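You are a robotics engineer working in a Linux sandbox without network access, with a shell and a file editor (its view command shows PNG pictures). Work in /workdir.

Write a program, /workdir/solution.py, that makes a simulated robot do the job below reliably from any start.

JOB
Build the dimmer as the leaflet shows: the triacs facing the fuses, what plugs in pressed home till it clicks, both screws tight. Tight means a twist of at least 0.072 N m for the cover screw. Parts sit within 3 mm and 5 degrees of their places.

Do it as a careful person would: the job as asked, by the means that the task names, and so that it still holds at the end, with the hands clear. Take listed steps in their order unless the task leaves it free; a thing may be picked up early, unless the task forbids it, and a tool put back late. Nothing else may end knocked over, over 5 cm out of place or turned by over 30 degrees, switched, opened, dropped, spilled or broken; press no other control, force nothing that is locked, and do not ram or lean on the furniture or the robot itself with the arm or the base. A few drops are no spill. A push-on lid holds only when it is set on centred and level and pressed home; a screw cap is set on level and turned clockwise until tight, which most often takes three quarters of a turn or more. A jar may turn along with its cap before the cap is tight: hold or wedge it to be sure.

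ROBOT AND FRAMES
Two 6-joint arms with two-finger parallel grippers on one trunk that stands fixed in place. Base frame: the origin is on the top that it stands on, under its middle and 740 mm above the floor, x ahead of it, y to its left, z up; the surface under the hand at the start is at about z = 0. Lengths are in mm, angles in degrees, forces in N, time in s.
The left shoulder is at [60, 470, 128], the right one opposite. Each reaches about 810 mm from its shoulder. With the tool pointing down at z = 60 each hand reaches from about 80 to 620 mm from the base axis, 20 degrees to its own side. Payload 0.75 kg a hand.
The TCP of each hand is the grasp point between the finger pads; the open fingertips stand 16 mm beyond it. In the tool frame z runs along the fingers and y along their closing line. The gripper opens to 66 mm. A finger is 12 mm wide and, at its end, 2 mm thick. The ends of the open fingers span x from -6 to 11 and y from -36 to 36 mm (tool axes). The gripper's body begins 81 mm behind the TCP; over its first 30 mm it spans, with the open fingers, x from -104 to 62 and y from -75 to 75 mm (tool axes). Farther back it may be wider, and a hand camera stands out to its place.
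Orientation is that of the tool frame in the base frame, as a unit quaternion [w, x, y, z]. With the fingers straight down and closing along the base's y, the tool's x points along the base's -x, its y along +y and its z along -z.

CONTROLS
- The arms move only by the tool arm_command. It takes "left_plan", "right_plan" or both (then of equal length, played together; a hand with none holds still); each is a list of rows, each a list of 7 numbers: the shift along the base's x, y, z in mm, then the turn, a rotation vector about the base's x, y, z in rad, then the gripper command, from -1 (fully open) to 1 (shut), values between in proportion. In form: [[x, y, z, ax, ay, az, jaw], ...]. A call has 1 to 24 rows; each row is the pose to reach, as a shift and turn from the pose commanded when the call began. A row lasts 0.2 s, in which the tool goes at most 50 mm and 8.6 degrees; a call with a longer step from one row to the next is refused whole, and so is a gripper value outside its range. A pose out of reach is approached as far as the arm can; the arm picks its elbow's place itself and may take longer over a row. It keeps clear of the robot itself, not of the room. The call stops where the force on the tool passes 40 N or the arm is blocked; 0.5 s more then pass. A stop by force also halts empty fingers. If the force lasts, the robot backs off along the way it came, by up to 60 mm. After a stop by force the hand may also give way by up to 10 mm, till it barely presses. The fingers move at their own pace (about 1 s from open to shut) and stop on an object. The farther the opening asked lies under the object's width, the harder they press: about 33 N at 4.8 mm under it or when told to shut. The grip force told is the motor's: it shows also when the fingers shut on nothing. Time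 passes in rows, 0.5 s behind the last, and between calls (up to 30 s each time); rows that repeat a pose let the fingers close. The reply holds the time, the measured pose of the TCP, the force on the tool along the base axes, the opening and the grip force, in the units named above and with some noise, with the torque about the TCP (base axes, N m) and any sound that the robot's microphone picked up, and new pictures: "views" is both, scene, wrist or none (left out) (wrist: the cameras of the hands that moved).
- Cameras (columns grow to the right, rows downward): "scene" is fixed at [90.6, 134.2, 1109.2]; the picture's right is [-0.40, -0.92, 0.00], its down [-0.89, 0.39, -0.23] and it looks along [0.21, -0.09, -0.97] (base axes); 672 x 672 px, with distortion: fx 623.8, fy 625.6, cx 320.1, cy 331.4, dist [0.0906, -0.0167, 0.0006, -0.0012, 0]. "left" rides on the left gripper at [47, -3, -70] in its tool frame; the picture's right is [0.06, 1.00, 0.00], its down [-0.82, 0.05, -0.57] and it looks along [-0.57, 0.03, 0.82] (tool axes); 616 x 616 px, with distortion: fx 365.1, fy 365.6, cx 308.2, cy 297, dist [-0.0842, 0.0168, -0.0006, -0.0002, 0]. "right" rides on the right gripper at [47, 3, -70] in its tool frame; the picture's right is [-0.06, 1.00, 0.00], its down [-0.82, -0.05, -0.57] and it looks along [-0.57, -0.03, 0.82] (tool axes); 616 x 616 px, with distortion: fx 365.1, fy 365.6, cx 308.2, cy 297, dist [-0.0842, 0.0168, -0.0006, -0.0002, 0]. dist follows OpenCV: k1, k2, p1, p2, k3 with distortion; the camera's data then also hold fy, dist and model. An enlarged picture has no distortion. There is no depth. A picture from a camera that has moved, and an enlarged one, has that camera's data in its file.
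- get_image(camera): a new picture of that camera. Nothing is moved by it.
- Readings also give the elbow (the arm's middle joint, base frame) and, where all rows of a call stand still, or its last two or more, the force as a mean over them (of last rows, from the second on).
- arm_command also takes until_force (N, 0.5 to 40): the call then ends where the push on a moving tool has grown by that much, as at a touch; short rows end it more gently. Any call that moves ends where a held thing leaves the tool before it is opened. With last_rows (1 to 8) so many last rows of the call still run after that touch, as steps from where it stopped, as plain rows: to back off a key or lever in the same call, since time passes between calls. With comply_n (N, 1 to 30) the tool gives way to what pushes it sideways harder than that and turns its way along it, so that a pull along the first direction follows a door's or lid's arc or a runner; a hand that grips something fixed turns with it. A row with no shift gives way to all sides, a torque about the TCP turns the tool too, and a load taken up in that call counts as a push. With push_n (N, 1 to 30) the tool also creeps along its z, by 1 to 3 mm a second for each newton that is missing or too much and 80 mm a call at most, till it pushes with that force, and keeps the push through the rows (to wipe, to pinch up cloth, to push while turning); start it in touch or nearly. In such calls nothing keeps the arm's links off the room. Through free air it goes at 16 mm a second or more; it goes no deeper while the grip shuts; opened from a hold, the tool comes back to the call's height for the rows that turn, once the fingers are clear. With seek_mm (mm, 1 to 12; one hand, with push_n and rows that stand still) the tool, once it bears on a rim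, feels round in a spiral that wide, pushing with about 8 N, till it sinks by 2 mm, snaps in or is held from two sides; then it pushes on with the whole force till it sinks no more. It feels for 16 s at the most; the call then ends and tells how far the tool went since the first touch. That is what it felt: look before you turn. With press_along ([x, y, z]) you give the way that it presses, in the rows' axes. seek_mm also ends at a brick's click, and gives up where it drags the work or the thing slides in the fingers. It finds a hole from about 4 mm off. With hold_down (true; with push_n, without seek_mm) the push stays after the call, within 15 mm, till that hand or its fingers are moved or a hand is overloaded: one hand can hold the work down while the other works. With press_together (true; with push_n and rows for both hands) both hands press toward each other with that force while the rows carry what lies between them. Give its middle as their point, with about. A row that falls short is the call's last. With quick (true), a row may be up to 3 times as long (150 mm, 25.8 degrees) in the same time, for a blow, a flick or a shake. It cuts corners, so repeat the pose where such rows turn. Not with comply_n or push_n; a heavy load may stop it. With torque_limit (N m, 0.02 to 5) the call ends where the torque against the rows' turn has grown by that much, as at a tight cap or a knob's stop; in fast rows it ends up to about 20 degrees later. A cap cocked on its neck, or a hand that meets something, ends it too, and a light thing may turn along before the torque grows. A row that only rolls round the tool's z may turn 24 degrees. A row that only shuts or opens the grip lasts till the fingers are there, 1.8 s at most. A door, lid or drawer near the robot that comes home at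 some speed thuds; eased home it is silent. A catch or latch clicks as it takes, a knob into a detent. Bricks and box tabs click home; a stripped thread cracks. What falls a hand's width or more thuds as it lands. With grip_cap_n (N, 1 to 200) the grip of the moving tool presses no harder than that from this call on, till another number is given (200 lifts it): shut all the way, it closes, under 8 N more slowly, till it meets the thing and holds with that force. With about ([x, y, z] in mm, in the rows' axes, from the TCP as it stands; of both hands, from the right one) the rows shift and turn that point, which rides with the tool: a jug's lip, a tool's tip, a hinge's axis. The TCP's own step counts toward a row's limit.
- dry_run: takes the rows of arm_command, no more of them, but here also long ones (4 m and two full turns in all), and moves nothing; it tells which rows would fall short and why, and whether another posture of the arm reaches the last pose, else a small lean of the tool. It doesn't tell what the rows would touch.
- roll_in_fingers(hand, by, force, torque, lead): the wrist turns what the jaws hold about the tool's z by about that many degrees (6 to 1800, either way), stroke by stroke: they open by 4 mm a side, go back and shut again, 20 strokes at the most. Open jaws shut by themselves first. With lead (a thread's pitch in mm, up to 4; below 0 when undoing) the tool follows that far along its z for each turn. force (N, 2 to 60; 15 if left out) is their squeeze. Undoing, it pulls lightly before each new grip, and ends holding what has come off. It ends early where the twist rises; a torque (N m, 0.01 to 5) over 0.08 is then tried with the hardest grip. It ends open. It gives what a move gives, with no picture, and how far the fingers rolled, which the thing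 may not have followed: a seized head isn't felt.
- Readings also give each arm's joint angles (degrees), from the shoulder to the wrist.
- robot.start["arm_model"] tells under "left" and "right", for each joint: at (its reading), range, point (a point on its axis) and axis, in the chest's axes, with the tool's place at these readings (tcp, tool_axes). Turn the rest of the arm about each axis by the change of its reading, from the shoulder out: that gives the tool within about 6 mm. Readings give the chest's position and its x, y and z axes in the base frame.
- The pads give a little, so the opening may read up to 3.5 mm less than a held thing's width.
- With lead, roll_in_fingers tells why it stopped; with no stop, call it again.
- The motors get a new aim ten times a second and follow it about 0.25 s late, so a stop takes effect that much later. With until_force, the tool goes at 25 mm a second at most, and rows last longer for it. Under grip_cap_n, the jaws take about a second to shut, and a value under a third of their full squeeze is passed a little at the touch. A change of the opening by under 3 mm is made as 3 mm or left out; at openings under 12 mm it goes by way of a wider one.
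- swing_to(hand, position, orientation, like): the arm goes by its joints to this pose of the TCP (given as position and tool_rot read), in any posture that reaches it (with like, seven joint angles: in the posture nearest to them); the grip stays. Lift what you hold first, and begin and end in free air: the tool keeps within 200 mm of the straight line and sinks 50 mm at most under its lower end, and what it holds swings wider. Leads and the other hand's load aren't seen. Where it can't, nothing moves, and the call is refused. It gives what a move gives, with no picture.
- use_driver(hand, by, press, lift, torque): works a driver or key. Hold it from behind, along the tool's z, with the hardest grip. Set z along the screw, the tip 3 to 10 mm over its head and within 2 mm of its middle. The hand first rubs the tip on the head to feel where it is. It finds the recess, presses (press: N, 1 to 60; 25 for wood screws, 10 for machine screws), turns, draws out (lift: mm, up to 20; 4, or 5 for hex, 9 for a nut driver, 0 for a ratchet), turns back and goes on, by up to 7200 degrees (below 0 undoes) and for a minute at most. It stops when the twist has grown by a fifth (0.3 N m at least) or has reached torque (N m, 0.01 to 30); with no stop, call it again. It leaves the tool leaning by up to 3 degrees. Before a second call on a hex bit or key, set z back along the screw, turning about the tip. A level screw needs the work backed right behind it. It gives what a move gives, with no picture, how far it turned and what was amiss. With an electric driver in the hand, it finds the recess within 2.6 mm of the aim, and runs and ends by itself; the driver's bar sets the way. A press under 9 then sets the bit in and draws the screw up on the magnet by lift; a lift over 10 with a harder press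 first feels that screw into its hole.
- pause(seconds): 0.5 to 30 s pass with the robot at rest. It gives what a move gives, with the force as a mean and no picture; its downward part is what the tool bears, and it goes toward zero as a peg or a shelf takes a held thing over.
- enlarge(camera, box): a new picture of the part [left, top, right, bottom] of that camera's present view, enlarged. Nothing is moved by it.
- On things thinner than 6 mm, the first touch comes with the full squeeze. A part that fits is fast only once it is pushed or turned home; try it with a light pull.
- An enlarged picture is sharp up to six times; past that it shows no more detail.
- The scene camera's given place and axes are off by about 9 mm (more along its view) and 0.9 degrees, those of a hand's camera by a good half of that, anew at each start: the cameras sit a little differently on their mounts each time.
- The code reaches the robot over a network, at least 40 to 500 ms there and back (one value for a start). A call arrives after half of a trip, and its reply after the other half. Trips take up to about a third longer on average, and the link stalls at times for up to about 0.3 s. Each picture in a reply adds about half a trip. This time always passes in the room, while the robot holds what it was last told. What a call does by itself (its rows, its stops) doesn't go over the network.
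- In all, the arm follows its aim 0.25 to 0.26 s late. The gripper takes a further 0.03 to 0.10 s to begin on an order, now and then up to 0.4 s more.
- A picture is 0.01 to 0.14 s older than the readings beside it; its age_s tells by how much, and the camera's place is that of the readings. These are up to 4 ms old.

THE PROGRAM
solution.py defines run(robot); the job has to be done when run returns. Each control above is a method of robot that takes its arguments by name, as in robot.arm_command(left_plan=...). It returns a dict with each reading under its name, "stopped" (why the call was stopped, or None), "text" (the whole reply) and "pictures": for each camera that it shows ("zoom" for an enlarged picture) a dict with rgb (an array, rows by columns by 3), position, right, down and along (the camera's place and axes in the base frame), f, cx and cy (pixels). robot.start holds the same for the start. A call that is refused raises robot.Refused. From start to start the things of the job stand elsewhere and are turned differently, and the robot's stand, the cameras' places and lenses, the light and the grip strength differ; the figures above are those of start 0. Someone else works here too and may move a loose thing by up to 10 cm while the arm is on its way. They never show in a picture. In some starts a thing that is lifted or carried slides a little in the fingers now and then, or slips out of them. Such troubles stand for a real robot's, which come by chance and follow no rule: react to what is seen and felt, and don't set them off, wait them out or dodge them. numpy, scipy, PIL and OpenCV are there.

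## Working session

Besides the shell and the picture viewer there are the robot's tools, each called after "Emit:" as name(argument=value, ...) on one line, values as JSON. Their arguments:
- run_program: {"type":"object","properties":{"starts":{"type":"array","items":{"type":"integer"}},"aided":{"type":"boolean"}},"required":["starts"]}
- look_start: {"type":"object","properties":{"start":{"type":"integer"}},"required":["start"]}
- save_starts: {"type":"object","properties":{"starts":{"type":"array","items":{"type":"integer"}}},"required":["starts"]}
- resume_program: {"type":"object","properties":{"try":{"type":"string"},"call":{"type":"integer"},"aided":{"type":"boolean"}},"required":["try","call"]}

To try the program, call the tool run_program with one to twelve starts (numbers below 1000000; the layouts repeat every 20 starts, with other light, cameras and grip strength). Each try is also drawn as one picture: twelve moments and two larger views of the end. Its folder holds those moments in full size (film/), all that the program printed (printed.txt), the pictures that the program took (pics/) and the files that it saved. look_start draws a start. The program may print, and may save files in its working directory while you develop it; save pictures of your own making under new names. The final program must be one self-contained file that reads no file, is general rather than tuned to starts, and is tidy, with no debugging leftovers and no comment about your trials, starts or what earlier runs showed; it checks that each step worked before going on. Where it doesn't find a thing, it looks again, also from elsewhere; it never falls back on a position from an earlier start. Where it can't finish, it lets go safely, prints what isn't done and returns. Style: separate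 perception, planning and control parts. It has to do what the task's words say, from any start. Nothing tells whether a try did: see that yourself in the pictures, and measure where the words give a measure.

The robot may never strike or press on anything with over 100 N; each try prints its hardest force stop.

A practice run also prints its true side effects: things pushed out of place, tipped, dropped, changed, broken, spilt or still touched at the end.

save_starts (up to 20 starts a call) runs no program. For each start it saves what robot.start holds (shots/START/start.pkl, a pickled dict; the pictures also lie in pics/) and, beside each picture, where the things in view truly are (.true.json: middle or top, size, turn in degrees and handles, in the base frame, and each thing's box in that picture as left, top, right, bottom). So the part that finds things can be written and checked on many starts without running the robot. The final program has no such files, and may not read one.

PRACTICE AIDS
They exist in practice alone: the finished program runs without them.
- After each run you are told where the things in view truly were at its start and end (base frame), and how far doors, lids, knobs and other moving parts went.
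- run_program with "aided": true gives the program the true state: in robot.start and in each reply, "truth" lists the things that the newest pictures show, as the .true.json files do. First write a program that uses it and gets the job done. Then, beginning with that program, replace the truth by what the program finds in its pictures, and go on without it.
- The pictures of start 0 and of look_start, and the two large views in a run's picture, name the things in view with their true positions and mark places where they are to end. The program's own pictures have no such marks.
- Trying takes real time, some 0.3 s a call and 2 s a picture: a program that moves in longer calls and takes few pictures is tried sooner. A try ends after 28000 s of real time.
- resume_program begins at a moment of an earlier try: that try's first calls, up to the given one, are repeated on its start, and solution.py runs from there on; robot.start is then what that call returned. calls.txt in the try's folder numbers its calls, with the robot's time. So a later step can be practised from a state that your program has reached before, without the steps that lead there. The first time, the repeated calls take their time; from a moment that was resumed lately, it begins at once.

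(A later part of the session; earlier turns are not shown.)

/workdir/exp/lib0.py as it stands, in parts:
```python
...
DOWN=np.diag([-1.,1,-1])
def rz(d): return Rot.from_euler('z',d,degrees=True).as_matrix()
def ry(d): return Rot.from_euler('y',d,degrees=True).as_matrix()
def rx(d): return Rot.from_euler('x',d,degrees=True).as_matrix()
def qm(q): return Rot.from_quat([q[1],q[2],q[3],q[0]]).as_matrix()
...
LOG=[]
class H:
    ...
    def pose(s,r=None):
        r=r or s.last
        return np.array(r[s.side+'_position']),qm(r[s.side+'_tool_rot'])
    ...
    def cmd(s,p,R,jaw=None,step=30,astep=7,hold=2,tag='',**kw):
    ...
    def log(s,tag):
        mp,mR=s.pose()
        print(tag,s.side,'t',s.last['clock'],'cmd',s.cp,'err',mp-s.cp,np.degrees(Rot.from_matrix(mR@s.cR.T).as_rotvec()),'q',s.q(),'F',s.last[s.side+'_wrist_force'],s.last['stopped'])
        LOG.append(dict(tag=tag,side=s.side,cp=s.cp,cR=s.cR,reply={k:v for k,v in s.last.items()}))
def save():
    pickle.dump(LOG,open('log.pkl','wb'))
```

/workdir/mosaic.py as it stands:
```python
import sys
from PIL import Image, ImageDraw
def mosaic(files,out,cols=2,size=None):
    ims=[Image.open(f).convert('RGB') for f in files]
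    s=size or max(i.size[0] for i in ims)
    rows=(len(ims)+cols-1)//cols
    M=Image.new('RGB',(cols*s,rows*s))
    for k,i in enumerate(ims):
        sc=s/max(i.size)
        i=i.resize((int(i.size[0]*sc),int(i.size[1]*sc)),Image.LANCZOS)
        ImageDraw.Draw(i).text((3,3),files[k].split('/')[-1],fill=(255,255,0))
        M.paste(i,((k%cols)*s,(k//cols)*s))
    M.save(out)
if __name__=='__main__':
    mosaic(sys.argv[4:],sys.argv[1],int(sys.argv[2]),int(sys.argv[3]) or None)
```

```bash
cd /workdir; ls runs/003_start0 runs/003_start0/pics; cut -c1-700 runs/003_start0/printed.txt
```

```text
runs/003_start0:
calls.txt
film
film.png
log.pkl
pics
printed.txt
solution.py

runs/003_start0/pics:
000_left.json
000_left.png
000_right.json
000_right.png
000_scene.json
000_scene.png
003_left.json
003_left.png
004_left.json
004_left.png
006_left.json
006_left.png
007_left.json
007_left.png
009_left.json
009_left.png
011_left.json
011_left.png
012_left.json
012_left.png
013_left.json
013_left.png
015_left.json
015_left.png
 left t 1.3 cmd [369.8 410.7 267.7] err [0. 0. 0.] [-0.11  0.    0.  ] q [10.8 -7.5  0.  91.   0.1 97.3 10.7] F [1.4, -0.3, 0.2] None
clock: 1.3
left_position: [369.8, 410.7, 267.7]
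left_tool_rot: [-0.006, 0.001, 1.0, 0.0]
left_wrist_force: [1.4, -0.3, 0.2]
left_mean force: [1.19, -0.66, 0.68]
left_moment: [0.07, 0.0, 0.02]
left_opening: 66.0
left_grasp_force: 0.1
left_joint angles: [10.8, -7.5, 0.0, 91.0, 0.1, 97.3, 10.7]
left_elbow: [79.9, 466.2, 432.9]
right_position: [395.4, -469.1, 203.1]
right_tool_rot: [-0.007, -0.002, 1.0, 0.001]
right_wrist_force: [2.7, 0.5, 1.4]
right_mean force: [2.26, 0.18, 2.02]
right_moment: [-0.03, 0.19, -0.02]
right_opening: 66.0
right_grasp_force: 0.0
right_joint angles: [0.1, -3.7, 0.0, 99.2, 0.1, 85.4, -0.2]
right_elbow: [100.0, -470.1, 431.1]
left joints allow a turn about the tool's z of: [180.0, -160.0]
chest position: [-0.0, 0.0, 128.1]
chest axes: [[1.0, 0.0, 0.0], [0.0, 1.0, 0.0], [0.0, 0.0, 1.0]]
dict_keys(['stopped', 'text', 'clock', 'left_position', 'left_tool_rot', 'left_wrist_force', 'left_mean force', 'left_moment', 'left_opening', 'left_grasp_force', 'left_joint angles', 'left_elbow', 'right_position', 'right_tool_rot', 'right_wrist_force', 'right_mean force', 'right_moment', 'right_opening', 'right_grasp_force', 'right_joint angles', 'right_elbow', "left joints allow a turn about the tool's z of", 'chest position', 'chest axes', 'truth', 'pictures'])
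{'stopped': None, 'text': 'left hand would fall short: row 2 (row 2: the arm is stretched; short by 730.0 mm and 0.0 degrees; no clear posture reaches the last pose from here)', 'left hand would fall short': 'row 2 (row 2: the arm is stretched; short by 730.0 mm and 0.0 degrees; no clear posture reaches the last pose from here)', 'truth': [{'name': 'dimmer board', 'centre': [445.0, -14.0, 31.0], 'size': [178.0, 126.0, 62.0], 'yaw': 86.0, 'tilt': 0, 'foot_top_z': [0.0, 62.0]}, {'name': 'ring choke', 'centre': [222.0, 264.0, 7.0], 'size': [26.0, 25.0, 13.0], 'yaw': -60.0, 'tilt': 0, 'foot_top_z': [0.0, 13.0]}, {'name': 'ring choke', 'centre': [210.0, 330.0, 7.0], 'size': [26.0, 25.0, 13.0], 'y
v left t 4.9 cmd [330. 200. 150.] err [-3.1  2.9  0.1] [0.69 0.11 0.  ] q [45.2  5.5  0.  98.2 -0.4 76.9 45.2] F [-4.3, 4.6, -0.7] None
[('dimmer board', [445.0, -14.0, 31.0], [178.0, 126.0, 62.0], 86.0), ('ring choke', [222.0, 264.0, 7.0], [26.0, 25.0, 13.0], -60.0), ('ring choke', [210.0, 330.0, 7.0], [26.0, 25.0, 13.0], -109.0), ('dimmer cover', [462.0, 466.0, 41.0], [196.0, 144.0, 81.0], -88.0), ('cartridge fuse', [310.0, 454.0, 11.0], [38.0, 10.0, 10.0], -84.0), ('triac module', [217.0, 506.0, 9.0], [26.0, 18.0, 34.0], -43.0), ('yellow capacitor', [203.0, 120.0, 6.0], [26.0, 11.0, 20.0], 137.0), ('terminal block', [150.0, 230.0, 7.0], [30.0, 14.0, 21.0], 82.0), ('black knob', [282.0, -33.0, 9.0], [25.0, 25.0, 18.0], 52.0), ('cover screw', [398.0, 347.0, 3.0], [9.0, 9.0, 16.0], 127.0), ('cartridge fuse', [354.0, 459.0, 1
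v left t 6.7 cmd [330. 200.  90.] err [-2.1  1.5  3.5] [ 0.11 -0.46  0.  ] q [ 45.2   8.8   0.  105.2  -0.4  65.9  45.4] F [0.0, -1.3, 2.5] None
[('dimmer board', [445.0, -14.0, 31.0], [178.0, 126.0, 62.0], 86.0), ('ring choke', [222.0, 264.0, 7.0], [26.0, 25.0, 13.0], -60.0), ('ring choke', [210.0, 330.0, 7.0], [26.0, 25.0, 13.0], -109.0), ('dimmer cover', [462.0, 466.0, 41.0], [196.0, 144.0, 81.0], -88.0), ('cartridge fuse', [310.0, 454.0, 11.0], [38.0, 10.0, 10.0], -84.0), ('triac module', [217.0, 506.0, 9.0], [26.0, 18.0, 34.0], -43.0), ('yellow capacitor', [203.0, 120.0, 6.0], [26.0, 11.0, 20.0], 137.0), ('terminal block', [150.0, 230.0, 7.0], [30.0, 14.0, 21.0], 82.0), ('black knob', [282.0, -33.0, 9.0], [25.0, 25.0, 18.0], 52.0), ('cover screw', [398.0, 347.0, 3.0], [9.0, 9.0, 16.0], 127.0), ('cartridge fuse', [354.0, 459.0, 1
v left t 9.0 cmd [360. 200. 130.] err [-1.1  2.4 -0.5] [ 0.58 -0.2  -0.04] q [ 34.1  26.7   0.   76.2  16.2 102.3  34.1] F [-6.3, 4.8, -2.0] None
[('dimmer board', [445.0, -14.0, 31.0], [178.0, 126.0, 62.0], 86.0), ('ring choke', [222.0, 264.0, 7.0], [26.0, 25.0, 13.0], -60.0), ('ring choke', [210.0, 330.0, 7.0], [26.0, 25.0, 13.0], -109.0), ('dimmer cover', [462.0, 466.0, 41.0], [196.0, 144.0, 81.0], -88.0), ('cartridge fuse', [310.0, 454.0, 11.0], [38.0, 10.0, 10.0], -84.0), ('triac module', [217.0, 506.0, 9.0], [26.0, 18.0, 34.0], -43.0), ('yellow capacitor', [203.0, 120.0, 6.0], [26.0, 11.0, 20.0], 137.0), ('terminal block', [150.0, 230.0, 7.0], [30.0, 14.0, 21.0], 82.0), ('black knob', [282.0, -33.0, 9.0], [25.0, 25.0, 18.0], 52.0), ('cover screw', [398.0, 347.0, 3.0], [9.0, 9.0, 16.0], 127.0), ('cartridge fuse', [354.0, 459.0, 1
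v left t 12.3 cmd [360. 200. 110.] err [-1.   0.9 -6.9] [0.33 1.26 0.51] q [ 41.7  12.9   0.   97.5   0.6  70.8 -18. ] F [5.5, -6.2, 0.1] None
[('dimmer board', [445.0, -14.0, 31.0], [178.0, 126.0, 62.0], 86.0), ('ring choke', [222.0, 264.0, 7.0], [26.0, 25.0, 13.0], -60.0), ('ring choke', [210.0, 330.0, 7.0], [26.0, 25.0, 13.0], -109.0), ('dimmer cover', [462.0, 466.0, 41.0], [196.0, 144.0, 81.0], -88.0), ('cartridge fuse', [310.0, 454.0, 11.0], [38.0, 10.0, 10.0], -84.0), ('triac module', [217.0, 506.0, 9.0], [26.0, 18.0, 34.0], -43.0), ('yellow capacitor', [203.0, 120.0, 6.0], [26.0, 11.0, 20.0], 137.0), ('terminal block', [150.0, 230.0, 7.0], [30.0, 14.0, 21.0], 82.0), ('black knob', [282.0, -33.0, 9.0], [25.0, 25.0, 18.0], 52.0), ('cover screw', [398.0, 347.0, 3.0], [9.0, 9.0, 16.0], 127.0), ('cartridge fuse', [354.0, 459.0, 1
v left t 17.4 cmd [360. 200. 110.] err [-2.8  2.8 -5.3] [ 1.76  0.62 -0.1 ] q [ 42.4  12.6   0.   97.5  -0.9  71.4 102.6] F [-2.1, 0.9, -2.4] None
[('dimmer board', [445.0, -14.0, 31.0], [178.0, 126.0, 62.0], 86.0), ('ring choke', [222.0, 264.0, 7.0], [26.0, 25.0, 13.0], -60.0), ('ring choke', [210.0, 330.0, 7.0], [26.0, 25.0, 13.0], -109.0), ('dimmer cover', [462.0, 466.0, 41.0], [196.0, 144.0, 81.0], -88.0), ('cartridge fuse', [310.0, 454.0, 11.0], [38.0, 10.0, 10.0], -84.0), ('triac module', [217.0, 506.0, 9.0], [26.0, 18.0, 34.0], -43.0), ('yellow capacitor', [203.0, 120.0, 6.0], [26.0, 11.0, 20.0], 137.0), ('terminal block', [150.0, 230.0, 7.0], [30.0, 14.0, 21.0], 82.0), ('black knob', [282.0, -33.0, 9.0], [25.0, 25.0, 18.0], 52.0), ('cover screw', [398.0, 347.0, 3.0], [9.0, 9.0, 16.0], 127.0), ('cartridge fuse', [354.0, 459.0, 1
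v left t 20.3 cmd [430.   0. 130.] err [-8.6 27.  -6. ] [ 0.57 -0.23  7.8 ] q [ 51.   58.3   0.   14.6  -0.5 107.5  58.6] F [-3.0, 3.4, 0.0] None
[('dimmer board', [445.0, -14.0, 31.0], [178.0, 126.0, 62.0], 86.0), ('ring choke', [222.0, 264.0, 7.0], [26.0, 25.0, 13.0], -60.0), ('ring choke', [210.0, 330.0, 7.0], [26.0, 25.0, 13.0], -109.0), ('dimmer cover', [462.0, 466.0, 41.0], [196.0, 144.0, 81.0], -88.0), ('cartridge fuse', [310.0, 454.0, 11.0], [38.0, 10.0, 10.0], -84.0), ('triac module', [217.0, 506.0, 9.0], [26.0, 18.0, 34.0], -43.0), ('yellow capacitor', [203.0, 120.0, 6.0], [26.0, 11.0, 20.0], 137.0), ('terminal block', [150.0, 230.0, 7.0], [30.0, 14.0, 21.0], 82.0), ('black knob', [282.0, -33.0, 9.0], [25.0, 25.0, 18.0], 52.0), ('cover screw', [398.0, 347.0, 3.0], [9.0, 9.0, 16.0], 127.0), ('cartridge fuse', [354.0, 459.0, 1
v left t 21.5 cmd [430.   0. 130.] err [-8.8 27.2 -5.6] [  2.6  -30.18   7.47] q [ 51.   58.    0.   15.1  -0.5 107.3  58.6] F [-2.0, 1.7, 1.0] None
[('dimmer board', [445.0, -14.0, 31.0], [178.0, 126.0, 62.0], 86.0), ('ring choke', [222.0, 264.0, 7.0], [26.0, 25.0, 13.0], -60.0), ('ring choke', [210.0, 330.0, 7.0], [26.0, 25.0, 13.0], -109.0), ('dimmer cover', [462.0, 466.0, 41.0], [196.0, 144.0, 81.0], -88.0), ('cartridge fuse', [310.0, 454.0, 11.0], [38.0, 10.0, 10.0], -84.0), ('triac module', [217.0, 506.0, 9.0], [26.0, 18.0, 34.0], -43.0), ('yellow capacitor', [203.0, 120.0, 6.0], [26.0, 11.0, 20.0], 137.0), ('terminal block', [150.0, 230.0, 7.0], [30.0, 14.0, 21.0], 82.0), ('black knob', [282.0, -33.0, 9.0], [25.0, 25.0, 18.0], 52.0), ('cover screw', [398.0, 347.0, 3.0], [9.0, 9.0, 16.0], 127.0), ('cartridge fuse', [354.0, 459.0, 1
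v left t 24.9 cmd [440. -14. 100.] err [-11.7  27.5 -21.2] [-25.34 -12.13   7.46] q [49.3 32.   0.  76.6  7.6 44.1 -7.2] F [7.5, -9.0, -1.1] None
[('dimmer board', [445.0, -14.0, 31.0], [178.0, 126.0, 62.0], 86.0), ('ring choke', [222.0, 264.0, 7.0], [26.0, 25.0, 13.0], -60.0), ('ring choke', [210.0, 330.0, 7.0], [26.0, 25.0, 13.0], -109.0), ('dimmer cover', [462.0, 466.0, 41.0], [196.0, 144.0, 81.0], -88.0), ('cartridge fuse', [310.0, 454.0, 11.0], [38.0, 10.0, 10.0], -84.0), ('triac module', [217.0, 506.0, 9.0], [26.0, 18.0, 34.0], -43.0), ('yellow capacitor', [203.0, 120.0, 6.0], [26.0, 11.0, 20.0], 137.0), ('terminal block', [150.0, 230.0, 7.0], [30.0, 14.0, 21.0], 82.0), ('black knob', [282.0, -33.0, 9.0], [25.0, 25.0, 18.0], 52.0), ('cover screw', [398.0, 347.0, 3.0], [9.0, 9.0, 16.0], 127.0), ('cartridge fuse', [354.0, 459.0, 1
v left t 28.0 cmd [440. -14. 100.] err [-12.   27.5  -8. ] [-24.46  17.76   7.69] q [ 41.4  47.8   0.   46.1  30.   81.9 -73.9] F [-10.1, 8.9, -1.4] None
[('dimmer board', [445.0, -14.0, 31.0], [178.0, 126.0, 62.0], 86.0), ('ring choke', [222.0, 264.0, 7.0], [26.0, 25.0, 13.0], -60.0), ('ring choke', [210.0, 330.0, 7.0], [26.0, 25.0, 13.0], -109.0), ('dimmer cover', [462.0, 466.0, 41.0], [196.0, 144.0, 81.0], -88.0), ('cartridge fuse', [310.0, 454.0, 11.0], [38.0, 10.0, 10.0], -84.0), ('triac module', [217.0, 506.0, 9.0], [26.0, 18.0, 34.0], -43.0), ('yellow capacitor', [203.0, 120.0, 6.0], [26.0, 11.0, 20.0], 137.0), ('terminal block', [150.0, 230.0, 7.0], [30.0, 14.0, 21.0], 82.0), ('black knob', [282.0, -33.0, 9.0], [25.0, 25.0, 18.0], 52.0), ('cover screw', [398.0, 347.0, 3.0], [9.0, 9.0, 16.0], 127.0), ('cartridge fuse', [354.0, 459.0, 1
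clock: 28.0
left_position: [428.0, 13.5, 92.0]
left_tool_rot: [0.106, 0.801, 0.539, -0.238]
left_wrist_force: [-10.1, 8.9, -1.4]
left_mean force: [-8.71, 7.51, -1.1]
left_moment: [-0.03, -0.16, 0.12]
left_opening: 66.0
left_grasp_force: 0.0
left_joint angles: [41.4, 47.8, 0.0, 46.1, 30.0, 81.9, -73.9]
left_elbow: [257.0, 296.0, 284.9]
right_position: [395.3, -469.4, 202.6]
right_tool_rot: [-0.006, -0.001, 1.0, 0.002]
right_wrist_force: [0.1, -0.1, 0.2]
right_mean force: [0.38, 0.08, -0.12]
right_moment: [-0.02, 0.03, 0.01]
right_opening: 66.0
right_grasp_force: 0.1
right_joint angles: [0.0, -3.8, 0.0, 99.4, 0.2, 85.2, -0.2]
right_elbow: [98.9, -469.9, 431.0]
left joints allow a turn about the tool's z of: [100.0, -250.0]
chest position: [-0.0, 0.0, 128.1]
chest axes: [[1.0, 0.0, 0.0], [0.0, 1.0, 0.0], [0.0, 0.0, 1.0]]
```

```bash
cd /workdir; P=runs/003_start0/pics; python3 mosaic.py /tmp/a.png 3 0 $P/0{03,04,06,07,11,13}_left.png
```

```text
(no output)
```

View /tmp/a.png

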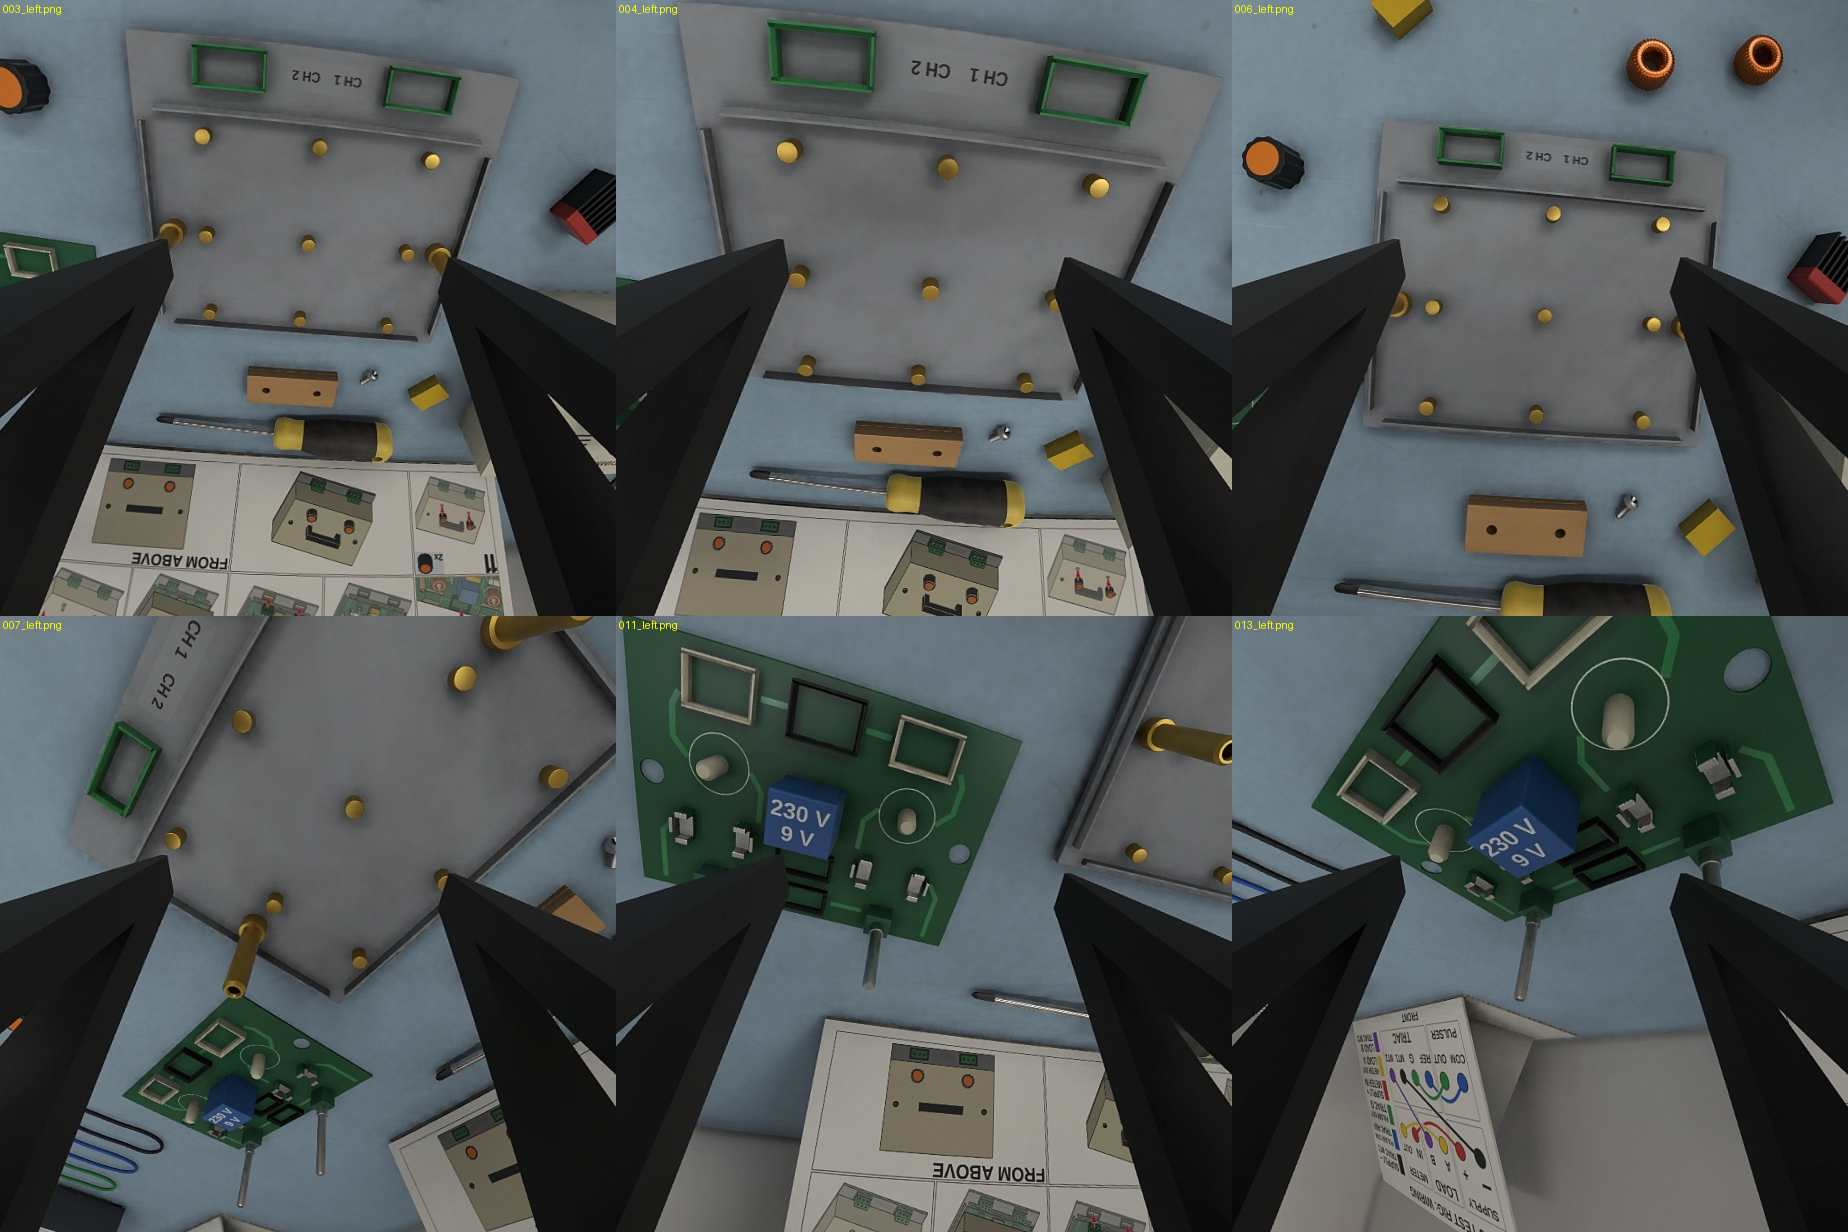

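```bash
cd /workdir
cat >> exp/lib0.py <<'E'

L1,L2,L3,EOFF=305.85,300.0,199.7,11.227
def shoulder(side): return np.array([60,470 if side=='left' else -470,128.])
def sg(side): return np.array([-1,1,1,-1,1,-1.]) if side=='left' else np.ones(6)
T0=np.array([[0,0,1],[0,1,0],[-1,0,0.]])
def fk(side,q):
    a=np.array(q)*sg(side)
    R=rz(a[0]); p=shoulder(side)+R@ry(a[1]+EOFF)@[0,0,L1]
    R=R@ry(a[1]+a[2]-90); p=p+R@[L2,0,0]
    R=R@rx(a[3])@ry(a[4])@rx(a[5])
    return p+R@[L3,0,0],R@T0
def ik(side,p,R,flip=1):
    w=np.array(p)-R[:,2]*L3-shoulder(side)
    a0=np.degrees(np.arctan2(w[1],w[0])); r=np.hypot(w[0],w[1]); d=np.linalg.norm(w)
    c=(L1**2+d*d-L2**2)/(2*L1*d)
    if abs(c)>1: return None
    up=np.degrees(np.arctan2(r,w[2])-np.arccos(c))
    e=L1*np.array([np.sin(np.radians(up)),np.cos(np.radians(up))])
    pitch=np.degrees(np.arctan2(-(w[2]-e[1]),r-e[0]))
    M=(rz(a0)@ry(pitch)).T@R@T0.T
    a4=np.degrees(np.arccos(np.clip(M[0,0],-1,1)))*flip
    a3=np.degrees(np.arctan2(M[1,0]*flip,-M[2,0]*flip)); a5=np.degrees(np.arctan2(M[0,1]*flip,M[0,2]*flip))
    return np.array([a0,up-EOFF,pitch+90-(up-EOFF),a3,a4,a5])*sg(side)
LO=np.array([-175,-104,2,-175,-105,-175]);HI=np.array([175,70,178,175,126,175])
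def ok(side,p,R):
    q=ik(side,p,R)
    return q is not None and (q>LO+3).all() and (q<HI-3).all() and q[2]>20
def lookpose(side,target,dist,azim,elev,roll=0):
    "tool pose whose camera looks at target from azimuth/elevation"
    s=1 if side=='left' else -1
    cam=np.array([47,-3*s,-70.]); al=np.array([-0.57,0.03*s,0.82]); al/=np.linalg.norm(al)
    R=rz(azim)@ry(elev-55)@DOWN@rz(roll)
    return np.array(target)-R@(cam+al*dist),R
E
cat > exp/e2.py <<'E'
def run(robot):
    L=H(robot,'left'); L.log=lambda tag:LOG.append(dict(tag=tag,side='left',cp=L.cp,cR=L.cR,reply=L.last))
    print(fk('left',np.delete(robot.start['arm_model']['left']['at'],2)),ik('left',*L.pose()))
    L.cmd([360,200,100],DOWN)
    q0=ik('left',L.cp,L.cR)
    for j,st in enumerate([0.2,0.25,0.3,0.5,0.5,0.5]):
        q=q0.copy()
        for d in [1]*6+[-1]*12+[1]*8+[-2]:
            q[j]+=d*st
            L.cmd(*fk('left',q),hold=1,tag=f'j{j}')
    for k in range(5):
        L.last=robot.pause(seconds=1); L.log('pause')
    save()
E
cat exp/lib0.py exp/e2.py > solution.py
```

```text
(no output)
```

Emit:
run_program(starts=[0])

```text
start 0: the program ran to its end; ended at 212 s after 168 calls; force stops 0; side effects: none; picture: runs/004_start0/film.png
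truly, at the start (base frame, mm): dimmer board middle [445.0, -14.0, 31.0], turned 86.0 degrees; ring choke middle [222.0, 264.0, 7.0], turned -60.0 degrees; ring choke middle [210.0, 330.0, 7.0], turned -109.0 degrees; dimmer cover middle [462.0, 466.0, 41.0], turned -88.0 degrees; cartridge fuse middle [310.0, 454.0, 11.0], turned -84.0 degrees; triac module middle [217.0, 506.0, 9.0], turned -43.0 degrees; yellow capacitor middle [203.0, 120.0, 6.0], turned 137.0 degrees; terminal block middle [150.0, 230.0, 7.0], turned 82.0 degrees; black knob middle [282.0, -33.0, 9.0], turned 52.0 degrees; cover screw middle [398.0, 347.0, 3.0], turned 127.0 degrees; cartridge fuse middle [354.0, 459.0, 11.0], turned -84.0 degrees; triac module middle [329.0, 383.0, 9.0], turned -122.0 degrees; yellow capacitor middle [495.0, 327.0, 6.0], turned -44.0 degrees; terminal block middle [126.0, 61.0, 7.0], turned -120.0 degrees; black knob middle [299.0, 58.0, 9.0], turned -83.0 degrees; cover screw middle [484.0, 275.0, 3.0], turned 21.0 degrees
truly, at the end (base frame, mm): dimmer board middle [445.0, -14.0, 31.0], turned 86.0 degrees; ring choke middle [222.0, 264.0, 7.0], turned -60.0 degrees; ring choke middle [210.0, 330.0, 7.0], turned -109.0 degrees; dimmer cover middle [462.0, 466.0, 41.0], turned -88.0 degrees; cartridge fuse middle [310.0, 454.0, 11.0], turned -84.0 degrees; triac module middle [217.0, 506.0, 9.0], turned -43.0 degrees; yellow capacitor middle [203.0, 120.0, 6.0], turned 137.0 degrees; terminal block middle [150.0, 230.0, 7.0], turned 82.0 degrees; black knob middle [282.0, -33.0, 9.0], turned 52.0 degrees; cover screw middle [398.0, 347.0, 3.0], turned 127.0 degrees; cartridge fuse middle [354.0, 459.0, 11.0], turned -84.0 degrees; triac module middle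 [329.0, 383.0, 9.0], turned -122.0 degrees; yellow capacitor middle [495.0, 327.0, 6.0], turned -44.0 degrees; terminal block middle [126.0, 61.0, 7.0], turned -120.0 degrees; black knob middle [299.0, 58.0, 9.0], turned -83.0 degrees; cover screw middle [484.0, 275.0, 3.0], turned 21.0 degrees
(array([369.73, 410.78, 267.58]), array([[-1.  ,  0.  , -0.01],
       [ 0.  ,  1.  ,  0.  ],
       [ 0.01,  0.  , -1.  ]])) [10.83 -7.51 90.97  0.02 97.24 10.71]
```

```bash
cd /workdir; python3 -c "import matplotlib; print(matplotlib.__version__)"; cat > /tmp/an.py <<'E'
import sys; sys.path.insert(0,'/workdir/exp')
from lib0 import *
import glob
Lg=pickle.load(open(sorted(glob.glob('/workdir/runs/*/log.pkl'))[-1],'rb'))
q0=ik('left',Lg[0]['cp'],Lg[0]['cR'])
for j in range(6):
    A=[]
    for e in Lg:
        if e['tag']==f'j{j}':
            r=e['reply']
            A.append([ik('left',e['cp'],e['cR'])[j]-q0[j],ik('left',r['left_position'],qm(r['left_tool_rot']))[j]-q0[j]])
    print(j); print(np.array(A).T)
for e in Lg[-8:]: print(e['reply']['clock'],e['reply']['left_position'],e['reply']['left_mean force'] if 'left_mean force' in e['reply'] else '')
E
python3 /tmp/an.py
```

```text
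0
[[ 0.2   0.4   0.6   0.8   1.    1.2   1.    0.8   0.6   0.4   0.2   0.   -0.2  -0.4  -0.6  -0.8  -1.   -1.2  -1.   -0.8  -0.6  -0.4  -0.2   0.    0.2   0.4   0.  ]
 [ 0.16  0.4   0.69  0.84  0.93  1.17  1.12  1.09  0.76  0.55  0.45  0.2   0.01 -0.17 -0.37 -0.58 -0.8  -0.91 -0.93 -0.92 -0.72 -0.47 -0.32 -0.11  0.01  0.22  0.15]]
1
[[ 0.25  0.5   0.75  1.    1.25  1.5   1.25  1.    0.75  0.5   0.25 -0.   -0.25 -0.5  -0.75 -1.   -1.25 -1.5  -1.25 -1.   -0.75 -0.5  -0.25 -0.    0.25  0.5  -0.  ]
 [ 0.02 -0.    0.16  0.58  0.61  0.75  0.77  0.77  0.84  0.84  0.8   0.75  0.73  0.58  0.05  0.01 -0.32 -0.73 -0.81 -0.81 -0.81 -0.77 -0.76 -0.44 -0.4  -0.13 -0.05]]
2
[[ 0.3   0.6   0.9   1.2   1.5   1.8   1.5   1.2   0.9   0.6   0.3   0.   -0.3  -0.6  -0.9  -1.2  -1.5  -1.8  -1.5  -1.2  -0.9  -0.6  -0.3   0.    0.3   0.6   0.  ]
 [ 0.95  0.95  1.32  1.5   1.86  1.92  1.98  1.98  1.91  1.39  1.14  1.09  0.85  0.37  0.01 -0.41 -0.53 -0.86 -0.86 -0.8  -0.52 -0.17  0.12  0.29  0.81  0.91  0.92]]
3
[[ 0.5   1.    1.5   2.    2.5   3.    2.5   2.    1.5   1.    0.5   0.   -0.5  -1.   -1.5  -2.   -2.5  -3.   -2.5  -2.   -1.5  -1.   -0.5   0.    0.5   1.    0.  ]
 [ 0.06 -0.02  0.59  1.19  1.63  2.25  1.98  1.56  1.29  0.86  0.42 -0.46 -0.72 -1.15 -1.77 -2.12 -2.63 -3.42 -2.99 -2.46 -2.46 -1.94 -1.33 -0.8  -0.19  0.25 -0.19]]
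4
[[ 0.5   1.    1.5   2.    2.5   3.    2.5   2.    1.5   1.    0.5  -0.   -0.5  -1.   -1.5  -2.   -2.5  -3.   -2.5  -2.   -1.5  -1.   -0.5  -0.    0.5   1.   -0.  ]
 [ 0.26  0.76  0.99  1.45  2.01  2.58  2.44  2.29  1.44  1.03  0.6   0.24 -0.69 -0.83 -1.41 -1.99 -2.55 -2.93 -2.57 -2.12 -1.76 -1.37 -0.98 -0.65  0.15  0.37 -0.04]]
5
[[ 0.5   1.    1.5   2.    2.5   3.    2.5   2.    1.5   1.    0.5   0.   -0.5  -1.   -1.5  -2.   -2.5  -3.   -2.5  -2.   -1.5  -1.   -0.5   0.    0.5   1.    0.  ]
 [ 0.4   1.44  1.62  1.87  2.48  2.74  2.73  2.17  1.72  1.38  0.82  0.67 -0.09 -0.43 -0.87 -1.51 -2.25 -2.63 -2.58 -2.28 -1.67 -0.79 -0.86  0.27  0.52  0.76  0.31]]
199.7 [358.8, 202.3, 98.0] 
201.2 [358.8, 202.2, 98.0] 
202.4 [358.8, 202.1, 98.0] 
204.2 [358.9, 202.1, 98.0] [-0.69, 0.47, 0.33]
206.0 [358.9, 202.1, 98.0] [-0.42, 0.12, 0.47]
207.8 [358.9, 202.1, 97.9] [-0.42, 0.13, 0.55]
209.6 [359.0, 202.0, 97.9] [-0.52, 0.41, 0.2]
211.4 [359.0, 202.0, 97.9] [-0.25, 0.23, 0.41]Traceback (most recent call last):
  File "<string>", line 1, in <module>
    import matplotlib; print(matplotlib.__version__)
    ^^^^^^^^^^^^^^^^^
ModuleNotFoundError: No module named 'matplotlib'
```

```bash
cd /workdir; cat > exp/e3.py <<'E'
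def run(robot):
    L=H(robot,'left'); L.log=lambda tag:LOG.append(dict(tag=tag,side='left',cp=L.cp,cR=L.cR,reply=L.last))
    def look(name,t,dist,az,el,zoom=2.5):
        p,R=lookpose('left',t,dist,az,el)
        if not ok('left',p,R): print('no',name,az,el,ik('left',p,R)); return
        up=lambda p:np.array([p[0],p[1],max(p[2],140)])
        L.cmd(up(L.cp),L.cR,hold=0,step=45); L.cmd(up(p),R,hold=0,step=45,astep=8); L.cmd(p,R,tag=name)
        h=308/zoom
        r=robot.enlarge(camera='left',box=[int(308-h),int(297-h),int(308+h),int(297+h)])
        LOG[-1]['zoom']=r['pictures']['zoom']
        print(len([e for e in LOG if 'zoom' in e]),name,az,el,[t['name'] for t in r.get('truth',[])][:20])
    look('triac',[329,383,9],125,-20,55,3)
    look('triac',[329,383,9],125,-110,55,3)
    look('triac',[329,383,9],125,70,55,3)
    look('fuse',[332,456,9],130,-50,55,2)
    look('cover',[462,466,58],230,0,70,1.2)
    look('coverhole',[470,385,58],125,0,80,4)
    look('coverhole',[470,385,58],125,0,55,4)
    look('screw',[484,275,3],125,-60,60,5)
    look('driver',[545,240,15],200,-30,60,1.3)
    look('block',[490,222,5],130,-30,55,1.7)
    look('pillar',[372,280,40],125,-30,60,2.5)
    look('tsock',[288,245,5],115,-30,60,3)
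    look('knob',[299,58,9],125,-60,55,3)
    look('choke',[222,264,7],115,-60,55,3)
    look('term',[150,230,7],115,-100,55,3)
    look('term',[150,230,7],115,-10,55,3)
    look('term',[150,230,7],115,-190,55,3)
    look('relay',[132,328,10],115,-120,55,3)
    save()
E
cat exp/lib0.py exp/e3.py > solution.py
```

```text
(no output)
```

Emit:
run_program(starts=[0], aided=true)

```text
start 0: the program ran to its end; ended at 107 s after 72 calls; force stops 0; side effects: none; picture: runs/005_start0/film.png
truly, at the start (base frame, mm): dimmer board middle [445.0, -14.0, 31.0], turned 86.0 degrees; ring choke middle [222.0, 264.0, 7.0], turned -60.0 degrees; ring choke middle [210.0, 330.0, 7.0], turned -109.0 degrees; dimmer cover middle [462.0, 466.0, 41.0], turned -88.0 degrees; cartridge fuse middle [310.0, 454.0, 11.0], turned -84.0 degrees; triac module middle [217.0, 506.0, 9.0], turned -43.0 degrees; yellow capacitor middle [203.0, 120.0, 6.0], turned 137.0 degrees; terminal block middle [150.0, 230.0, 7.0], turned 82.0 degrees; black knob middle [282.0, -33.0, 9.0], turned 52.0 degrees; cover screw middle [398.0, 347.0, 3.0], turned 127.0 degrees; cartridge fuse middle [354.0, 459.0, 11.0], turned -84.0 degrees; triac module middle [329.0, 383.0, 9.0], turned -122.0 degrees; yellow capacitor middle [495.0, 327.0, 6.0], turned -44.0 degrees; terminal block middle [126.0, 61.0, 7.0], turned -120.0 degrees; black knob middle [299.0, 58.0, 9.0], turned -83.0 degrees; cover screw middle [484.0, 275.0, 3.0], turned 21.0 degrees
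truly, at the end (base frame, mm): dimmer board middle [445.0, -14.0, 31.0], turned 86.0 degrees; ring choke middle [210.0, 330.0, 7.0], turned -109.0 degrees; dimmer cover middle [462.0, 466.0, 41.0], turned -88.0 degrees; cartridge fuse middle [310.0, 454.0, 11.0], turned -84.0 degrees; triac module middle [217.0, 506.0, 9.0], turned -43.0 degrees; yellow capacitor middle [203.0, 120.0, 6.0], turned 137.0 degrees; terminal block middle [150.0, 230.0, 7.0], turned 82.0 degrees; black knob middle [282.0, -33.0, 9.0], turned 52.0 degrees; cover screw middle [398.0, 347.0, 3.0], turned 127.0 degrees; cartridge fuse middle [354.0, 459.0, 11.0], turned -84.0 degrees; triac module middle [329.0, 383.0, 9.0], turned -122.0 degrees; yellow capacitor middle [495.0, 327.0, 6.0], turned -44.0 degrees; terminal block middle [126.0, 61.0, 7.0], turned -120.0 degrees; black knob middle [299.0, 58.0, 9.0], turned -83.0 degrees; cover screw middle [484.0, 275.0, 3.0], turned 21.0 degrees; orange relay middle [132.0, 328.0, 10.0], turned -59.0 degrees
0 55 ['dimmer board', 'ring choke', 'ring choke', 'dimmer cover', 'cartridge fuse', 'triac module', 'yellow capacitor', 'terminal block', 'black knob', 'cover screw', 'cartridge fuse', 'triac module', 'yellow capacitor', 'terminal block', 'black knob', 'cover screw']
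11 pillar -30 60 ['dimmer board', 'ring choke', 'ring choke', 'dimmer cover', 'cartridge fuse', 'triac module', 'yellow capacitor', 'terminal block', 'black knob', 'cover screw', 'cartridge fuse', 'triac module', 'yellow capacitor', 'terminal block', 'black knob', 'cover screw']
12 tsock -30 60 ['dimmer board', 'ring choke', 'ring choke', 'dimmer cover', 'cartridge fuse', 'triac module', 'yellow capacitor', 'terminal block', 'black knob', 'cover screw', 'cartridge fuse', 'triac module', 'yellow capacitor', 'terminal block', 'black knob', 'cover screw']
13 knob -60 55 ['dimmer board', 'ring choke', 'ring choke', 'dimmer cover', 'cartridge fuse', 'triac module', 'yellow capacitor', 'terminal block', 'black knob', 'cover screw', 'cartridge fuse', 'triac module', 'yellow capacitor', 'terminal block', 'black knob', 'cover screw']
14 choke -60 55 ['dimmer board', 'ring choke', 'ring choke', 'dimmer cover', 'cartridge fuse', 'triac module', 'yellow capacitor', 'terminal block', 'black knob', 'cover screw', 'cartridge fuse', 'triac module', 'yellow capacitor', 'terminal block', 'black knob', 'cover screw']
15 term -100 55 ['dimmer board', 'ring choke', 'ring choke', 'dimmer cover', 'cartridge fuse', 'triac module', 'yellow capacitor', 'terminal block', 'black knob', 'cover screw', 'cartridge fuse', 'triac module', 'yellow capacitor', 'terminal block', 'black knob', 'cover screw']
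16 term -10 55 ['dimmer board', 'ring choke', 'ring choke', 'dimmer cover', 'cartridge fuse', 'triac module', 'yellow capacitor', 'terminal block', 'black knob', 'cover screw', 'cartridge fuse', 'triac module', 'yellow capacitor', 'terminal block', 'black knob', 'cover screw']
17 term -190 55 ['dimmer board', 'ring choke', 'ring choke', 'dimmer cover', 'cartridge fuse', 'triac module', 'yellow capacitor', 'terminal block', 'black knob', 'cover screw', 'cartridge fuse', 'triac module', 'yellow capacitor', 'terminal block', 'black knob', 'cover screw']
18 relay -120 55 ['dimmer board', 'ring choke', 'ring choke', 'dimmer cover', 'cartridge fuse', 'triac module', 'yellow capacitor', 'terminal block', 'black knob', 'cover screw', 'cartridge fuse', 'triac module', 'yellow capacitor', 'terminal block', 'black knob', 'cover screw']
```

```bash
cd /workdir; R=$(ls -d runs/* | tail -1); cut -c1-150 $R/printed.txt; F=($(ls $R/pics/*zoom.png)); python3 mosaic.py /tmp/a.png 3 0 ${F[@]:0:9};  python3 mosaic.py /tmp/b.png 3 0 ${F[@]:9:9}
```

```text
1 triac -20 55 ['dimmer board', 'ring choke', 'ring choke', 'dimmer cover', 'cartridge fuse', 'triac module', 'yellow capacitor', 'terminal block', 'b
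2 triac -110 55 ['dimmer board', 'ring choke', 'ring choke', 'dimmer cover', 'cartridge fuse', 'triac module', 'yellow capacitor', 'terminal block', '
3 triac 70 55 ['dimmer board', 'ring choke', 'ring choke', 'dimmer cover', 'cartridge fuse', 'triac module', 'yellow capacitor', 'terminal block', 'bl
4 fuse -50 55 ['dimmer board', 'ring choke', 'ring choke', 'dimmer cover', 'cartridge fuse', 'triac module', 'yellow capacitor', 'terminal block', 'bl
5 cover 0 70 ['dimmer board', 'ring choke', 'ring choke', 'dimmer cover', 'cartridge fuse', 'triac module', 'yellow capacitor', 'terminal block', 'bla
6 coverhole 0 80 ['dimmer board', 'ring choke', 'ring choke', 'dimmer cover', 'cartridge fuse', 'triac module', 'yellow capacitor', 'terminal block', 
7 coverhole 0 55 ['dimmer board', 'ring choke', 'ring choke', 'dimmer cover', 'cartridge fuse', 'triac module', 'yellow capacitor', 'terminal block', 
8 screw -60 60 ['dimmer board', 'ring choke', 'ring choke', 'dimmer cover', 'cartridge fuse', 'triac module', 'yellow capacitor', 'terminal block', 'b
9 driver -30 60 ['dimmer board', 'ring choke', 'ring choke', 'dimmer cover', 'cartridge fuse', 'triac module', 'yellow capacitor', 'terminal block', '
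10 block -30 55 ['dimmer board', 'ring choke', 'ring choke', 'dimmer cover', 'cartridge fuse', 'triac module', 'yellow capacitor', 'terminal block', '
11 pillar -30 60 ['dimmer board', 'ring choke', 'ring choke', 'dimmer cover', 'cartridge fuse', 'triac module', 'yellow capacitor', 'terminal block', 
12 tsock -30 60 ['dimmer board', 'ring choke', 'ring choke', 'dimmer cover', 'cartridge fuse', 'triac module', 'yellow capacitor', 'terminal block', '
13 knob -60 55 ['dimmer board', 'ring choke', 'ring choke', 'dimmer cover', 'cartridge fuse', 'triac module', 'yellow capacitor', 'terminal block', 'b
14 choke -60 55 ['dimmer board', 'ring choke', 'ring choke', 'dimmer cover', 'cartridge fuse', 'triac module', 'yellow capacitor', 'terminal block', '
15 term -100 55 ['dimmer board', 'ring choke', 'ring choke', 'dimmer cover', 'cartridge fuse', 'triac module', 'yellow capacitor', 'terminal block', '
16 term -10 55 ['dimmer board', 'ring choke', 'ring choke', 'dimmer cover', 'cartridge fuse', 'triac module', 'yellow capacitor', 'terminal block', 'b
17 term -190 55 ['dimmer board', 'ring choke', 'ring choke', 'dimmer cover', 'cartridge fuse', 'triac module', 'yellow capacitor', 'terminal block', '
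18 relay -120 55 ['dimmer board', 'ring choke', 'ring choke', 'dimmer cover', 'cartridge fuse', 'triac module', 'yellow capacitor', 'terminal block', 
```

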